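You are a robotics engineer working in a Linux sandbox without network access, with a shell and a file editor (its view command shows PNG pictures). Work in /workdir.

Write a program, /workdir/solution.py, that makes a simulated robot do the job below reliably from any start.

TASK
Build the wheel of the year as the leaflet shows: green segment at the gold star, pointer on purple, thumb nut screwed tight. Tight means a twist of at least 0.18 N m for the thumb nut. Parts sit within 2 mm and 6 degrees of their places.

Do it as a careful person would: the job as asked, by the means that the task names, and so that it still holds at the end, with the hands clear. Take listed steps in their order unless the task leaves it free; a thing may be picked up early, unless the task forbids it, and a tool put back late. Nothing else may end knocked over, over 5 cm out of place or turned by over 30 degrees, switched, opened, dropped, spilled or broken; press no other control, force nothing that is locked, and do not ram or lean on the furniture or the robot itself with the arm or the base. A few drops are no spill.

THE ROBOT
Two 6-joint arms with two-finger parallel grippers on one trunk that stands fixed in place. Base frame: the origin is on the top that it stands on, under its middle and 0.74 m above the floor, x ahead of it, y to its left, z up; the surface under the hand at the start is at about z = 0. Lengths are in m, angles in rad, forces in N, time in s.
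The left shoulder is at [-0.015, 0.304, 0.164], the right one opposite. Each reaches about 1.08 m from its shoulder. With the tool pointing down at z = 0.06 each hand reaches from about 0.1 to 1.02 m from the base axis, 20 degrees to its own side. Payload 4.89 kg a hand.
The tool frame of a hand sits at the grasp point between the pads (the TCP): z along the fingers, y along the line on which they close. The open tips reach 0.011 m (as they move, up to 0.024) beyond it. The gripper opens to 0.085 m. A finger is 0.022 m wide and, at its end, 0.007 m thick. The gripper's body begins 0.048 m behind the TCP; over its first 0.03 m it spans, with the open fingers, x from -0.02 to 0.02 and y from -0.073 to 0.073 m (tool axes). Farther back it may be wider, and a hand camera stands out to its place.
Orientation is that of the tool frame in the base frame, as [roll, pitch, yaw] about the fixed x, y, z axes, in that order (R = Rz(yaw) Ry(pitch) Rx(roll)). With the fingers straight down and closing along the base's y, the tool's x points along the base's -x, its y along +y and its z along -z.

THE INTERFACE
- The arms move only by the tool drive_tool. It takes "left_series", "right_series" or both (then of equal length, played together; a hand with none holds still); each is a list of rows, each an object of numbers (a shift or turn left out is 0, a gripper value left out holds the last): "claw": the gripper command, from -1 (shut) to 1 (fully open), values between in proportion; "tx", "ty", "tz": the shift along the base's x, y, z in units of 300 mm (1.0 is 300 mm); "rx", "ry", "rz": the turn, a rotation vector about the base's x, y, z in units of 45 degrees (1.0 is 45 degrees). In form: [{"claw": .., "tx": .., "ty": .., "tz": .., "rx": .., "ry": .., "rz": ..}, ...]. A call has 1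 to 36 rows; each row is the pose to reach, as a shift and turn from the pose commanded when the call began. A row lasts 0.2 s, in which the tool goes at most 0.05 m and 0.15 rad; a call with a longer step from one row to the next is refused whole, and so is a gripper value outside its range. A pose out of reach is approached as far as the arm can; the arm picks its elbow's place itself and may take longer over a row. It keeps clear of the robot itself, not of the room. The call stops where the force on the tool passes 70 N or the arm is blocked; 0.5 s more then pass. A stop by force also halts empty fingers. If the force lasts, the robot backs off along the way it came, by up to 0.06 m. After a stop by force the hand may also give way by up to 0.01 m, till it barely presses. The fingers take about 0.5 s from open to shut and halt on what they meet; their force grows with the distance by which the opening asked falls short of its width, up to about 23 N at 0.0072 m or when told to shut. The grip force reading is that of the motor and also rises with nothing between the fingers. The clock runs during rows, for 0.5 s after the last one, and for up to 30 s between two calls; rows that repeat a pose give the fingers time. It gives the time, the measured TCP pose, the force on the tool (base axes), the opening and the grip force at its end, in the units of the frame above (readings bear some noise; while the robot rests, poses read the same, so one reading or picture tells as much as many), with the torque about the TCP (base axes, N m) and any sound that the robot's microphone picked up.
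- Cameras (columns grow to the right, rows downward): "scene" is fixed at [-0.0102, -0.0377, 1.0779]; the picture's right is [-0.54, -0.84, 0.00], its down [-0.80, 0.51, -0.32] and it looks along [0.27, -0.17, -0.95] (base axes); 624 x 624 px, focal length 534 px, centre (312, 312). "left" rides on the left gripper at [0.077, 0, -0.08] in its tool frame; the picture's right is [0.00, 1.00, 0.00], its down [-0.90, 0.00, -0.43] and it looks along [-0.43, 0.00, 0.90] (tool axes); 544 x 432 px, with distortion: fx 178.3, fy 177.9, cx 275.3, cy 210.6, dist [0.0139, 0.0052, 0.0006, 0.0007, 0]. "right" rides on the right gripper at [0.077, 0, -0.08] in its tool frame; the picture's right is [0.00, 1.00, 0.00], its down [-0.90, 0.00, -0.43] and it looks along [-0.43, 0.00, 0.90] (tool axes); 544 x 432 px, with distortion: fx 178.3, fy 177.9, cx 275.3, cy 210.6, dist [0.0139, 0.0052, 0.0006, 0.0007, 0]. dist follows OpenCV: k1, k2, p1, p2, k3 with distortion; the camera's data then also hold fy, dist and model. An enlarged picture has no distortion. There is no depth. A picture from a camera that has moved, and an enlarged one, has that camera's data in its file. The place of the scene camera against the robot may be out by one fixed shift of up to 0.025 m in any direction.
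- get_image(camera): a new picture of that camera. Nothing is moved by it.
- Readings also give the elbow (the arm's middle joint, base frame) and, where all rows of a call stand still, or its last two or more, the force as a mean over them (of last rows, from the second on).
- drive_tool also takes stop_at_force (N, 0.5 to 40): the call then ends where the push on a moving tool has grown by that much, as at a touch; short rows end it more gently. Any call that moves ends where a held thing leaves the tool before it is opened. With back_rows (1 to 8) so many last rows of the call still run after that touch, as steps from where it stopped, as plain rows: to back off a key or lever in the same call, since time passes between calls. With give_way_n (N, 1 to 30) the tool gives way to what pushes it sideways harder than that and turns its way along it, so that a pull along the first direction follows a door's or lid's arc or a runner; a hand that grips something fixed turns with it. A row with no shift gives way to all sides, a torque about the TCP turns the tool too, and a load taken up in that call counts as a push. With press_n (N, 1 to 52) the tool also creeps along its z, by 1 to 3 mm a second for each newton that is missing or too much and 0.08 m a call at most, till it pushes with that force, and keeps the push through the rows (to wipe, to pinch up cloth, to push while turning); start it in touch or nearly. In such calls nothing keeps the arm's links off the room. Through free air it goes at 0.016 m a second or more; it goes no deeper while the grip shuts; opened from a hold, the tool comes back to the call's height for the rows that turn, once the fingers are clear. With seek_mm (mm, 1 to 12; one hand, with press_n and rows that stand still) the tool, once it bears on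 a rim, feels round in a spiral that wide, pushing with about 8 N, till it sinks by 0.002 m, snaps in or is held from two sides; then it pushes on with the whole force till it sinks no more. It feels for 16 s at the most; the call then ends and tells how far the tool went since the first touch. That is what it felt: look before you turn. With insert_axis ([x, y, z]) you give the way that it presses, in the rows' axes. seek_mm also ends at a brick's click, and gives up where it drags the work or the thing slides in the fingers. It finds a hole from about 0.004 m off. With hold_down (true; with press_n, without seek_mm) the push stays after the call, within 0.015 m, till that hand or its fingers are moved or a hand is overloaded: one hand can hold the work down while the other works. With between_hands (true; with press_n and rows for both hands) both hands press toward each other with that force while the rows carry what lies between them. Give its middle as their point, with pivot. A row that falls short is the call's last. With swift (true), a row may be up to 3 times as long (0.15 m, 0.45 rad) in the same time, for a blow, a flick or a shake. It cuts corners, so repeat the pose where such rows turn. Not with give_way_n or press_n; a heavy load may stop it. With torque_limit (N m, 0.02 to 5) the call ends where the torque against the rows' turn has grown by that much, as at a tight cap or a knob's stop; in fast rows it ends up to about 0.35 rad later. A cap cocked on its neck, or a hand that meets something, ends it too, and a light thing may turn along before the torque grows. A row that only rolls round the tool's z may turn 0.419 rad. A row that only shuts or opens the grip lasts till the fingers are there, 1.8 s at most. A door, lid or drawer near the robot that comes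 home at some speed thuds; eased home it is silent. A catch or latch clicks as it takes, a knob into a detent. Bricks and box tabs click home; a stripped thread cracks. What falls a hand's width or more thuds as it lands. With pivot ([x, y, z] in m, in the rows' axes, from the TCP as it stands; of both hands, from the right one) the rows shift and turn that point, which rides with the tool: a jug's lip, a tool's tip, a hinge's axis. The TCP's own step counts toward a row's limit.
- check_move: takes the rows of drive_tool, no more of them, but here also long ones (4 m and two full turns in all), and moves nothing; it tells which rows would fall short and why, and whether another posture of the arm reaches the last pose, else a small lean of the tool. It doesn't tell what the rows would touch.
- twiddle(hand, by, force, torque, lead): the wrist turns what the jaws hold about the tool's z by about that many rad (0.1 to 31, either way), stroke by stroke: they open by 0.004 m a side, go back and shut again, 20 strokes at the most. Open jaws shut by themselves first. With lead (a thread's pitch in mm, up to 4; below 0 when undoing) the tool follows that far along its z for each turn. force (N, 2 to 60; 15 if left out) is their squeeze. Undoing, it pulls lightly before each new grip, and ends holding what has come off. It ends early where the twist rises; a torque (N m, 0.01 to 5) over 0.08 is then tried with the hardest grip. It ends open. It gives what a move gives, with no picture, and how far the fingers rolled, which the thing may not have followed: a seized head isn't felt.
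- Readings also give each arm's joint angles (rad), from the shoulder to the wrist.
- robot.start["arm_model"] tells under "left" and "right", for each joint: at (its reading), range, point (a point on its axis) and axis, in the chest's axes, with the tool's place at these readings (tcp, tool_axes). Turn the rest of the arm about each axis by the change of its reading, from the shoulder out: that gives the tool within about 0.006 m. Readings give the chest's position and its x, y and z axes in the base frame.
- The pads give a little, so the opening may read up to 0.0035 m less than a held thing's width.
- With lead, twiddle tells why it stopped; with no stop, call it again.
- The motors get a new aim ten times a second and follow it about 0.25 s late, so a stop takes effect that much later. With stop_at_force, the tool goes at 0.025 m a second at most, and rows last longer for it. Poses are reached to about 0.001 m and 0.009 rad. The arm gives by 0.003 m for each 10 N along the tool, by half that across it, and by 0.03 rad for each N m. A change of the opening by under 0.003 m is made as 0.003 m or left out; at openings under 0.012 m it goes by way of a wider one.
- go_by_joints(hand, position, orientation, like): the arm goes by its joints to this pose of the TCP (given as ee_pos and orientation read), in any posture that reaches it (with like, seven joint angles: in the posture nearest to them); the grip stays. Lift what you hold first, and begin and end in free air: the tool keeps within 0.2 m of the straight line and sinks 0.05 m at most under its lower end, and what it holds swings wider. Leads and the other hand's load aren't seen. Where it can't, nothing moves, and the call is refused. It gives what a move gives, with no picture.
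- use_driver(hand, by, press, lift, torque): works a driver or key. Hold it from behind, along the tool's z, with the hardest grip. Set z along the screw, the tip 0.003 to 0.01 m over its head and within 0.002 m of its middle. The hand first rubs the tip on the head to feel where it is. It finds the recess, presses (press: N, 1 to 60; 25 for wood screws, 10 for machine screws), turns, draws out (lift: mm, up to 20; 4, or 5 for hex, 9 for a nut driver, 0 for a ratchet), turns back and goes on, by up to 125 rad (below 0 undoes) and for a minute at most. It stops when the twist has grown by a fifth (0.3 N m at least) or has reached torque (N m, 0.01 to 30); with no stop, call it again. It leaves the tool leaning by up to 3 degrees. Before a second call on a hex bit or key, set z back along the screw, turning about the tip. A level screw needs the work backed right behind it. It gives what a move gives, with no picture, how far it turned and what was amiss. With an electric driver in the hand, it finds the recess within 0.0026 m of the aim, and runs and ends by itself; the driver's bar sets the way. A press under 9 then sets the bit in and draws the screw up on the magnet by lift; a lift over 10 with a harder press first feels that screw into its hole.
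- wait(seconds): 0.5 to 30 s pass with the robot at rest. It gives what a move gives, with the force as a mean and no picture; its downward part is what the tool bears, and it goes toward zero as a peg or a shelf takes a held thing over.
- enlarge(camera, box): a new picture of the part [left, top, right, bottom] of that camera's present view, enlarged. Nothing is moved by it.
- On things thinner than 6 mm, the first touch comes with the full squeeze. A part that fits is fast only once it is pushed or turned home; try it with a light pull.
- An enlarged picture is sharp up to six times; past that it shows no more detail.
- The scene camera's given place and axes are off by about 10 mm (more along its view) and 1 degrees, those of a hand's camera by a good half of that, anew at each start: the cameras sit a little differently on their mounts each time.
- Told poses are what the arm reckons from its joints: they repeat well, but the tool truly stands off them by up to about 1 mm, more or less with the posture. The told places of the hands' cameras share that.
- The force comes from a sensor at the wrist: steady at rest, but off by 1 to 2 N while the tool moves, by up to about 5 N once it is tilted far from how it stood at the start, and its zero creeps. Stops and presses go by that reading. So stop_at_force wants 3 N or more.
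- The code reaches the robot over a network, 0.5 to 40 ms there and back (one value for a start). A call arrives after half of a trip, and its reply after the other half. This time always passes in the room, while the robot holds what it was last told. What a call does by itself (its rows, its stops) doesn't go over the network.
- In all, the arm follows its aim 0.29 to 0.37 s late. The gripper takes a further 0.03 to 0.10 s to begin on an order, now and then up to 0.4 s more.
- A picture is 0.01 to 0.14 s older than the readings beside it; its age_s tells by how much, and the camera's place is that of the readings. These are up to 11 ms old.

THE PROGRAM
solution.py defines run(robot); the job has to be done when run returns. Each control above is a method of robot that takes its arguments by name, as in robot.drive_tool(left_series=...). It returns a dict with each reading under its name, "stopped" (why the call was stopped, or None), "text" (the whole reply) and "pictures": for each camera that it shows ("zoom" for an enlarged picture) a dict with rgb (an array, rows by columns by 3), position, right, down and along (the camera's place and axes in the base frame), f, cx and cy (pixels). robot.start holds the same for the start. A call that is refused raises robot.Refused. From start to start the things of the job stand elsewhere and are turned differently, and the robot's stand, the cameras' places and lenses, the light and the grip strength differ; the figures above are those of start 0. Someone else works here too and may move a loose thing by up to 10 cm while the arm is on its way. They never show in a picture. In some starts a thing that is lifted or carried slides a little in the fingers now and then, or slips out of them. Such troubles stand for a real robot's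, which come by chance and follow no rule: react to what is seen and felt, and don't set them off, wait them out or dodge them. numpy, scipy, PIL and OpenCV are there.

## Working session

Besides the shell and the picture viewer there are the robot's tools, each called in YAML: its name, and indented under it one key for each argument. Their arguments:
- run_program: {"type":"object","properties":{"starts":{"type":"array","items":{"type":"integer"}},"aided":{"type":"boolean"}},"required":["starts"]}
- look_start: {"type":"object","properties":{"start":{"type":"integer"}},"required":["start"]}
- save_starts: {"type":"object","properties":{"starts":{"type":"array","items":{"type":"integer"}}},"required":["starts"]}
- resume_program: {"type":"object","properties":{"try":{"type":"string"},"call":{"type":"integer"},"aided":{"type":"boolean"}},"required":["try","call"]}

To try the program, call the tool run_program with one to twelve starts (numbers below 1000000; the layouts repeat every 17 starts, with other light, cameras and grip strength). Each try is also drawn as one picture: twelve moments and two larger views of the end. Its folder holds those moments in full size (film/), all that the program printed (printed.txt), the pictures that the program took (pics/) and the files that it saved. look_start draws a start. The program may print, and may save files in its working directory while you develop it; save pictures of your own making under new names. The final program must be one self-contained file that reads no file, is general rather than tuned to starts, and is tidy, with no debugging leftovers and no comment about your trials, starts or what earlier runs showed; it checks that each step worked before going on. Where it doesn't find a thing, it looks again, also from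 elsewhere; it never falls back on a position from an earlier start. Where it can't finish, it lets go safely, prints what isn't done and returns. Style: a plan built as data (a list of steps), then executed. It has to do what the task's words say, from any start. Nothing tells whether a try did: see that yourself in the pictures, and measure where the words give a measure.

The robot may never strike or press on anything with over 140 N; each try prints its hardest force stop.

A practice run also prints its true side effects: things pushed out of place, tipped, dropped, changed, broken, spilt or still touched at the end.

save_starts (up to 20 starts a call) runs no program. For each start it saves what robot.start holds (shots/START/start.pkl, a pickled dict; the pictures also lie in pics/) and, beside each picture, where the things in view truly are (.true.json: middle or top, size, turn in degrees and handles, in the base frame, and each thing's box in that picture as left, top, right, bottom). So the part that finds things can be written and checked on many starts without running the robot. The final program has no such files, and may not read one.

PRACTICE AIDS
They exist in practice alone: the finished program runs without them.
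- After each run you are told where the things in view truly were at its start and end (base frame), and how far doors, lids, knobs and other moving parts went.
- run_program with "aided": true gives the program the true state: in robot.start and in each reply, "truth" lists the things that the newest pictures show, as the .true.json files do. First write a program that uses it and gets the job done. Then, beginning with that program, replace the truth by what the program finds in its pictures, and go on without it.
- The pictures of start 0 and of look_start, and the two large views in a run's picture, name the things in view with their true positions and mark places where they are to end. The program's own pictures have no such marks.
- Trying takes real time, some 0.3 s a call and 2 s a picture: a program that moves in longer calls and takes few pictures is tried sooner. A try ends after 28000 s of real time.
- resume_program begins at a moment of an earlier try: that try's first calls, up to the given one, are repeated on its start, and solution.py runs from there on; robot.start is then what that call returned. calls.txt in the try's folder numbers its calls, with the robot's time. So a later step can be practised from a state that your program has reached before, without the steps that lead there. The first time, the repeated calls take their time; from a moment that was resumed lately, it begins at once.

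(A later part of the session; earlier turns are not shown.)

View /workdir/view/a.png

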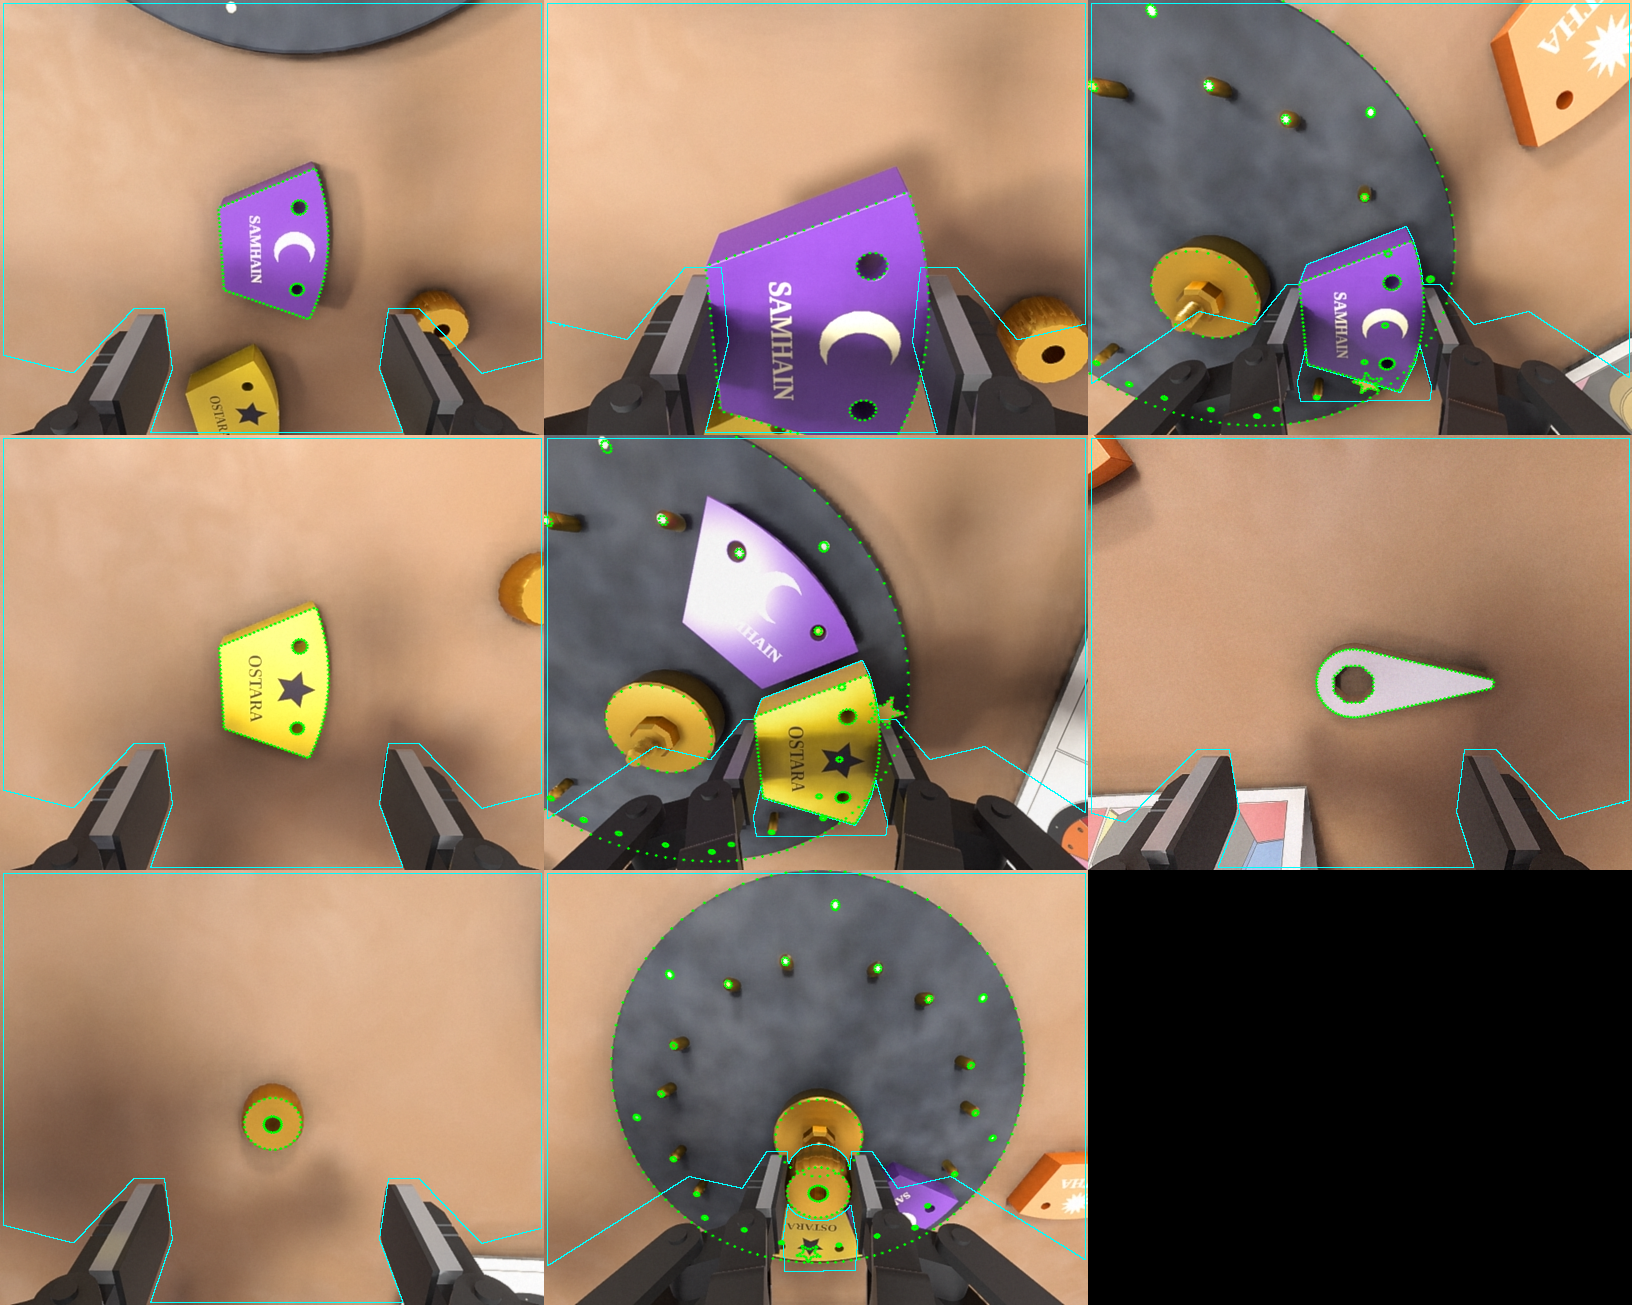

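```bash
cd /workdir && ls && cat src/a_head.py && cat src/b_shapes.py
```

```text
cal1.pkl
cal1.py
err9.pkl
kin.py
meas.py
meas2.py
parts.py
pics
runs
shots
solution.py
src
start0
t1.py
tab.py
view
vt.py
xlib.py
"""Builds the wheel of the year: eight segments, the pointer and the thumb nut.

One arm works at a time while the other is parked behind its own base. Each hand camera is first
calibrated on the slate disc. Parts are found by their outlines, measured again in the fingers,
lined up with the disc in the same picture, set down under a force guard and then inspected.
"""
from dataclasses import dataclass
from itertools import product

import cv2
import numpy as np
from scipy import fft, ndimage
from scipy.optimize import least_squares, linear_sum_assignment
from scipy.spatial.transform import Rotation

# The wheel, clockwise from the gold star.
COLOURS = ("green", "white", "yellow", "pink", "orange", "red", "blue", "purple")

PLAN = [
    ("get_ready",),
    ("survey", "left"),
    ("survey", "right"),
    *[("mount", colour) for colour in COLOURS],
    ("mount", "pointer"),
    ("mount", "nut"),
    ("tighten",),
    ("inspect",),
]


class Setback(Exception):
    """A step went wrong, but may work on another attempt."""


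# ---------------------------------------------------------------- poses (4 x 4 matrices)

def shift(x=0.0, y=0.0, z=0.0):
    pose = np.eye(4)
    pose[:3, 3] = x, y, z
    return pose


def turn(x=0.0, y=0.0, z=0.0):
    pose = np.eye(4)
    pose[:3, :3] = Rotation.from_rotvec([x, y, z]).as_matrix()
    return pose


def nudge(vector):
    """The pose for three shifts and a rotation vector."""
    return shift(*vector[:3]) @ turn(*vector[3:])


def inverse(pose):
    return np.linalg.inv(pose)


def apply(pose, points):
    return np.asarray(points) @ pose[:3, :3].T + pose[:3, 3]


def rotation_between(start, end):
    """The rotation vector, in base axes, that takes one pose's attitude to another's."""
    return Rotation.from_matrix(end[:3, :3] @ start[:3, :3].T).as_rotvec()


def gap(a, b):
    """The level distance between two poses."""
    return np.linalg.norm(a[:2, 3] - b[:2, 3])


def tilt(pose):
    return np.arccos(np.clip(pose[2, 2], -1, 1))


def heading(pose):
    return np.arctan2(pose[1, 0], pose[0, 0])


def wrap(angle):
    return (angle + np.pi) % (2 * np.pi) - np.pi


def at_height(pose, z):
    return shift(z=z - pose[2, 3]) @ pose


DOWN = np.diag([-1.0, 1.0, -1.0, 1.0])


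# ---------------------------------------------------------------- shapes of the things

def circle(radius, x=0.0, y=0.0, count=16, start=0.0):
    angles = start + np.arange(count) * 2 * np.pi / count
    return np.c_[x + radius * np.cos(angles), y + radius * np.sin(angles)]


def edge(polygon, z, spacing=0.002, foot=False):
    """Points along an anticlockwise polygon, as rows of x, y, z, outward normal, foot flag."""
    rows = []
    for a, b in zip(polygon, np.roll(polygon, -1, axis=0)):
        length = np.linalg.norm(b - a)
        count = max(1, round(length / spacing))
        normal = (b[1] - a[1]) / length, (a[0] - b[0]) / length, 0.0
        rows += [(*(a + (b - a) * (i + 0.5) / count), z, *normal, foot) for i in range(count)]
    return np.array(rows)


@dataclass(eq=False)
class Shape:
    """A flat part: origin on its underside, gripped across its y axis."""
    outline: np.ndarray
    height: float
    edges: np.ndarray
    turns: np.ndarray

    @property
    def radius(self):
        return np.linalg.norm(self.outline, axis=1).max()

    @property
    def corners(self):
        return np.vstack([np.c_[self.outline, np.full(len(self.outline), z)] for z in (0, self.height)])


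def prism(outline, height, marks, turns, top=None):
    edges = [edge(outline if top is None else top, height), edge(outline, 0.0, 0.004, foot=True)]
    return Shape(outline, height, np.vstack(edges + [edge(mark, height) for mark in marks]), turns)


DISC_RADIUS, DISC_TOP, HUB_TOP, BOSS_TOP, STUD_TOP, PEG_TOP = 0.125, 0.016, 0.034, 0.0425, 0.054, 0.0283
SLOT_RADIUS, MARK_RADIUS, PEG_RADIAL, PEG_ACROSS = 0.077, 0.1127, 0.088, 0.021
SLOT_ANGLE = np.pi / 4
ALL_TURNS = np.radians(np.arange(0, 360, 5))


def segment_shape():
    arc = np.linspace(0.3865, -0.3865, 13)
    outline = np.vstack([[(-0.0210, 0.052), (0.0210, 0.052)], 0.102 * np.c_[np.sin(arc), np.cos(arc)]])
    holes = [circle(0.0034, x, PEG_RADIAL - SLOT_RADIUS) for x in (-PEG_ACROSS, PEG_ACROSS)]
    return prism(outline - (0, SLOT_RADIUS), 0.016, holes, ALL_TURNS)


def pointer_shape():
    arc = np.linspace(1.335, 2 * np.pi - 1.335, 21)
    outline = np.vstack([[(0.066, -0.002), (0.066, 0.002)], 0.0175 * np.c_[np.cos(arc), np.sin(arc)]])
    return prism(outline, 0.010, [circle(0.0102, count=8, start=np.pi / 8)], ALL_TURNS)


def nut_shape():
    return prism(circle(0.0148, count=32), 0.017, [circle(0.0042, count=24)], np.zeros(1),
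                 top=circle(0.0134, count=32))


def disc_shape():
    spikes = np.tile([0.0108, 0.0043], 5)[:, None] * circle(1.0, count=10)
    edges = [edge(circle(DISC_RADIUS, count=120), DISC_TOP - 0.001, 0.01),
             edge(circle(0.025, count=32), HUB_TOP - 0.001, 0.01),
             edge(spikes + (MARK_RADIUS, 0), DISC_TOP, 0.003)]
    for slot in range(8):
        frame = turn(z=slot * SLOT_ANGLE)
        if slot:
            edges.append(edge(circle(0.0018, *apply(frame, (MARK_RADIUS, 0, 0))[:2], count=12), DISC_TOP))
        for across in (-PEG_ACROSS, PEG_ACROSS):
            edges.append(edge(circle(0.0016, *apply(frame, (PEG_RADIAL, across, 0))[:2], count=8), PEG_TOP))
    return Shape(circle(DISC_RADIUS, count=32), DISC_TOP - 0.001, np.vstack(edges), np.zeros(1))


SEGMENT, POINTER, NUT, DISC = segment_shape(), pointer_shape(), nut_shape(), disc_shape()
SHAPES = {**dict.fromkeys(COLOURS, SEGMENT), "pointer": POINTER, "nut": NUT}

# Where each part belongs, in the disc's frame (x toward the star). The nut's place is the one
# where it drops to on the stud before it is turned.
SEATS = {colour: turn(z=-slot * SLOT_ANGLE) @ shift(SLOT_RADIUS, 0, DISC_TOP) @ turn(z=-np.pi / 2)
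         for slot, colour in enumerate(COLOURS)}
SEATS["pointer"] = turn(z=-COLOURS.index("purple") * SLOT_ANGLE) @ shift(z=HUB_TOP)
SEATS["nut"] = shift(z=0.050)


def finger_reach(opening):
    """How far the fingertips stand beyond the TCP; the fingers swing on links as they open."""
    return 0.057 * np.sqrt(1 - (opening / 0.114 - 0.094) ** 2) - 0.0327


def gripper_blocks(opening):
    """The corners, in the tool frame, of blocks that enclose the fingers and their links."""
    tip, inner = finger_reach(opening), opening / 2
    blocks = [list(product((-0.03, 0.03), (-0.04, 0.04), (-0.07, -0.05)))]
    for side in (-1, 1):
        pad = [(x, side * y, z) for x in (-0.0115, 0.0115)
               for y, z in ((inner, tip), (inner + 0.009, tip), (inner + 0.016, tip - 0.04), (inner, tip - 0.04))]
        links = [(x, side * y, z) for x in (-0.019, 0.019)
                 for y, z in ((inner - 0.002, tip - 0.04), (inner + 0.03, tip - 0.03), (0.078, -0.07), (0.005, -0.07))]
        blocks += [pad, links]
    return [np.array(block) for block in blocks]
```

```bash
cd /workdir && cat src/c_vision.py && cat kin.py && cat vt.py
```

```text
# ---------------------------------------------------------------- seeing

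ON_TABLE = np.array([1e-2, 1e-2, 3e-4, 1e-3, 1e-3, 0.2])  # how far a fit may stray from its guess
FREE = np.array([1e-2, 1e-2, 1e-2, 0.2, 0.2, 0.2])


def told_camera(picture):
    pose = shift(*picture["position"])
    pose[:3, :3] = Rotation.from_matrix(np.c_[picture["right"], picture["down"], picture["along"]]).as_matrix()
    return pose


class View:
    """An undistorted picture of a hand camera, with the parts that the gripper hides masked."""

    def __init__(self, picture, mount_error, tool, opening):
        self.told, self.tool = told_camera(picture), tool
        self.camera = self.told @ mount_error
        self.f, self.centre = picture["f"], np.array([picture["cx"], picture["cy"]]) - 0.5
        self.rgb = np.ascontiguousarray(picture["rgb"][..., :3])
        self.tone = np.log(self.rgb.astype(np.float32) + 30)
        self.clear = np.zeros(self.rgb.shape[:2], np.uint8)
        self.clear[3:-3, 3:-3] = 1
        for block in gripper_blocks(opening):
            self.hide(apply(tool, block))

    def project(self, points):
        local = apply(inverse(self.camera), points)
        return self.f * local[..., :2] / np.maximum(local[..., 2:], 1e-3) + self.centre

    def hide(self, corners):
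        hull = cv2.convexHull(np.round(self.project(corners)).astype(np.int32))
        cv2.fillConvexPoly(self.clear, hull, 0)

    @staticmethod
    def pick(image, pixels):
        pixels = np.clip(pixels, -9, 9999).astype(np.float32)
        grid = pixels.reshape(len(pixels), -1, 2)
        values = cv2.remap(image, grid, None, cv2.INTER_LINEAR, borderMode=cv2.BORDER_REPLICATE)
        return values.reshape(pixels.shape[:-1] + image.shape[2:])

    def sees(self, points):
        return self.pick(self.clear, self.project(points)) > 0

    def colours(self, points):
        """The colours at those of the points that are in sight."""
        return self.pick(self.rgb, self.project(points))[self.sees(points)].astype(float)

    def pixel_size(self, point):
        return max(apply(inverse(self.camera), point)[2], 0.02) / self.f

    def edges_near(self, pixels, normals, reach):
        """The offset to the nearest clear edge along each normal, in pixels, and its strength."""
        offsets = np.arange(-reach - 2, reach + 2.01, 0.5)
        line = pixels[:, None] + offsets[:, None] * normals[:, None]
        along = normals[:, None, ::-1] * (1, -1)
        profile = sum(self.pick(self.tone, line + side * along) for side in (-1, 0, 1)) / 3
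        slope = 2 * np.linalg.norm(ndimage.gaussian_filter1d(profile, 1.6, axis=1, order=1), axis=2)
        before, middle, after = slope[:, 3:-5], slope[:, 4:-4], slope[:, 5:-3]
        strength = middle ** 2 / (middle ** 2 + 0.05 ** 2) * (middle >= before) * (middle > after)
        merit = strength * middle ** 0.25 * np.exp(-0.5 * (offsets[4:-4] / (0.7 * reach)) ** 2)
        best = np.arange(len(pixels)), merit.argmax(axis=1)
        bend = np.minimum(before[best] - 2 * middle[best] + after[best], -1e-9)
        fraction = np.clip(0.5 * (before[best] - after[best]) / bend, -0.5, 0.5)
        return offsets[4:-4][best[1]] + 0.5 * fraction, strength[best]


def edge_terms(view, shape, pose, reach):
    """Linearised distances from a shape's visible edges to those in the picture."""
    points, normals = apply(pose, shape.edges[:, :3]), shape.edges[:, 3:6] @ pose[:3, :3].T
    sight = view.camera[:3, 3] - points
    facing = (sight * normals).sum(axis=1) / np.linalg.norm(sight, axis=1)
    keep = view.sees(points) & ((shape.edges[:, 6] == 0) | (facing > 0.15))
    if keep.sum() < 8:
        return np.zeros((0, 6)), np.zeros(0), np.zeros(0)
    points, pixels = points[keep], view.project(points[keep])
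    along = view.project(points + 1e-4 * np.cross(pose[:3, 2], normals[keep])) - pixels
    across = along[:, ::-1] * (1, -1) / np.linalg.norm(along, axis=1, keepdims=True)
    size = view.pixel_size(pose[:3, 3])
    offsets, strength = view.edges_near(pixels, across, max(reach / size, 1.5))
    moved = [view.project(apply(pose @ nudge(1e-5 * axis), shape.edges[keep, :3])) for axis in np.eye(6)]
    slopes = np.stack([((m - pixels) * across).sum(axis=1) / 1e-5 for m in moved], axis=1)
    return slopes * size, offsets * size, strength


def fit(views, shape, guess, leeway, reach=0.004):
    """Fits a shape's edges to the pictures. Gives its pose and the share of edges that match."""
    pose = guess
    fine = max(0.0003, 0.6 * min(view.pixel_size(guess[:3, 3]) for view in views))
    for scale in np.r_[np.geomspace(max(reach, 2 * fine), 2 * fine, 7), 2 * fine, 2 * fine]:
        slopes, offsets, strength = map(np.concatenate, zip(*(edge_terms(v, shape, pose, scale) for v in views)))
        if len(offsets) < 20:
            return guess, 0.0
        relative = inverse(guess) @ pose
        strayed = np.r_[relative[:3, 3], rotation_between(np.eye(4), relative)]
        stiffness = (0.3 * scale / leeway) ** 2
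        step = np.zeros(6)
        for _ in range(4):
            weights = strength / (1 + ((offsets - slopes @ step) / (0.3 * scale)) ** 2) ** 2
            step = np.linalg.solve((slopes.T * weights) @ slopes + np.diag(stiffness),
                                   slopes.T @ (weights * offsets) - stiffness * strayed)
        pose = pose @ nudge(step)
    return pose, float(np.mean((abs(offsets) < 1.3 * fine) & (strength > 0.3)))


def plane_grid(frame, half, step):
    axis = np.arange(-round(half / step), round(half / step) + 1) * step
    x, y = np.meshgrid(axis, axis, indexing="ij")
    return axis, apply(frame, np.stack([x, y, np.zeros_like(x)], axis=-1))


def candidates(view, shape, frame, half, count, turns=None):
    """The poses within a square on the frame's x-y plane where the shape's outline matches best."""
    turns = shape.turns if turns is None else turns
    step = np.clip(half / 100, 0.001, 0.0016)
    axis, points = plane_grid(frame @ shift(z=shape.height), half + shape.radius, step)
    blur = max(0.01, 0.4 * step / view.pixel_size(frame[:3, 3]))
    flat = view.pick(cv2.GaussianBlur(view.tone, (0, 0), blur), view.project(points))
    slope = (ndimage.gaussian_filter(flat, (1, 1, 0), order=(1, 0, 0))
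             + 1j * ndimage.gaussian_filter(flat, (1, 1, 0), order=(0, 1, 0)))
    field = (slope ** 2).sum(axis=2) / ((abs(slope) ** 2).sum(axis=2) + 0.04 ** 2) * view.sees(points)
    size = [fft.next_fast_len(len(axis))] * 2
    spectrum = fft.fft2(field.astype(np.complex64), size)
    top = shape.edges[shape.edges[:, 2] == shape.height]
    best, best_turn = np.zeros(field.shape), np.zeros(field.shape)
    for angle in turns:
        cells = np.round(apply(turn(z=angle), top[:, :3])[:, :2] / step).astype(int)
        kernel = np.zeros(size, np.complex64)
        np.add.at(kernel, tuple(cells.T), ((top[:, 3] + 1j * top[:, 4]) * np.exp(1j * angle)) ** 2 / len(top))
        score = fft.ifft2(spectrum * fft.fft2(kernel).conj()).real[:len(axis), :len(axis)]
        best_turn[score > best] = angle
        best = np.maximum(best, score)
    inside = abs(axis) <= half
    best *= np.outer(inside, inside) * (best == ndimage.maximum_filter(best, 9))
    order = np.argsort(-best, axis=None)[:count]
    return [frame @ shift(axis[i], axis[j]) @ turn(z=best_turn[i, j])
            for i, j in zip(*np.unravel_index(order, best.shape)) if best[i, j] > 0.3]
class Kin:
    J=[0,1,3,4,5,6]
    def __init__(s,m,chest):
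        s.at=np.array(m['at'])[s.J]; s.pt=np.array(m['point'])[s.J]+chest; s.ax=np.array(m['axis'])[s.J]
        s.rng=np.array(m['range'])[s.J]
        s.tcp=np.array(m['tcp'])+chest; s.R=np.array(m['tool_axes']).T
    def fk(s,q):
        R=np.eye(3);t=np.zeros(3);P=[];A=[]
        for i in range(6):
            P.append(R@s.pt[i]+t);A.append(R@s.ax[i])
            Ri=Rot.from_rotvec(s.ax[i]*(q[i]-s.at[i])).as_matrix()
            t=R@(s.pt[i]-Ri@s.pt[i])+t;R=R@Ri
        return R@s.tcp+t,R@s.R,np.array(P),np.array(A)
    def ik(s,p,R,q):
        q=np.array(q,float)
        for _ in range(60):
            p0,R0,P,A=s.fk(q); e=np.r_[p-p0,Rot.from_matrix(R@R0.T).as_rotvec()]
            if np.linalg.norm(e)<1e-4: return q
            J=np.vstack([np.cross(A,p0-P).T,A.T]); dq=J.T@np.linalg.solve(J@J.T+1e-5*np.eye(6),e)
            q+=dq*min(1,0.3/abs(dq).max())
        return None
def polar_pose(h,heading,along,z,roll=0):
    # heading: positive = toward the other arm
    sg=-1 if h=='left' else 1
    a=sg*heading
    return np.array([0.06,-sg*0.42,0])+Rz(a)@[along,sg*0.134,z], Rz(a+roll)@DOWN
def path_rows(s,h,poses):
    p0,R0=s.pose(h); rows=[]; prev=np.zeros(3)
    for p,R in poses:
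        w=Rot.from_matrix(R@R0.T).as_rotvec(); n=np.linalg.norm(w)
        if n>1e-6:
            alt=w*(1-2*np.pi/n)
            if np.linalg.norm(alt-prev)<np.linalg.norm(w-prev): w=alt
        prev=w; a=(p-p0)/0.3; b=w/(np.pi/4)
        rows.append({k:float(v) for k,v in zip(('tx','ty','tz','rx','ry','rz'),[*a,*b])})
    return rows
def drive(s,h,poses,**kw):
    o=s.r.drive_tool(**{h+'_series':path_rows(s,h,poses)},**kw); s.o.update(o); return o
def extra(o): return [l for l in o['text'].split('\n') if not l.startswith(('left_','right_','t:','chest','left joints','right joints'))]
def park(s,h,back=False):
    W=[(0.6,0.3,0.36),(1.0,0.22,0.36),(2.3,0.22,0.36),(2.8,0.36,0.36)]
    if back: W=W[::-1]
    else: s.go(h,*polar_pose(h,*W[0]))
    P=[]
    for a,b in zip(W,W[1:]):
        n=int(np.ceil(max(abs(b[0]-a[0])/0.12,abs(b[1]-a[1])/0.02)))
        P+=[polar_pose(h,*(np.array(a)+(np.array(b)-a)*i/n)) for i in range(1,n+1)]
    o=drive(s,h,P); print(h,o[h+'_ee_pos'],P[-1][0].round(3),o[h+'_joint angles'],extra(o),o['t'])
import pickle,numpy as np,cv2,time
exec(''.join(open(f'/workdir/src/{n}.py').read() for n in ('a_head','b_shapes','c_vision')))
np.set_printoptions(precision=2,suppress=True,linewidth=160)
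NOM=shift(0.0769,0,-0.0805)@turn(-0.3491,-0.3491,1.5421)
def mk(z,err=np.eye(4),w=0.085): return View(z,err,told_camera(z)@inverse(NOM),w)
def draw(v,items=(),mask=True):
    im=v.rgb.copy()
    if mask: im[cv2.morphologyEx(v.clear,cv2.MORPH_GRADIENT,np.ones((2,2),np.uint8))>0]=(0,255,255)
    for sh,p in items:
        for u in v.project(apply(p,sh.edges[sh.edges[:,6]==0,:3])):
            if abs(u).max()<2000: cv2.circle(im,(int(round(u[0]*8)),int(round(u[1]*8))),6,(0,255,0),-1,cv2.LINE_AA,3)
    return cv2.resize(im,(544,435))
def sheet(ims,name='view/a.png',w=3):
    ims=list(ims)
    while len(ims)%w: ims.append(np.zeros_like(ims[0]))
    cv2.imwrite(name,np.vstack([np.hstack(ims[i:i+w]) for i in range(0,len(ims),w)])[:,:,::-1])
def v6(p): return np.r_[p[:3,3]*1000,np.degrees(Rotation.from_matrix(p[:3,:3]).as_euler('xyz'))]
```

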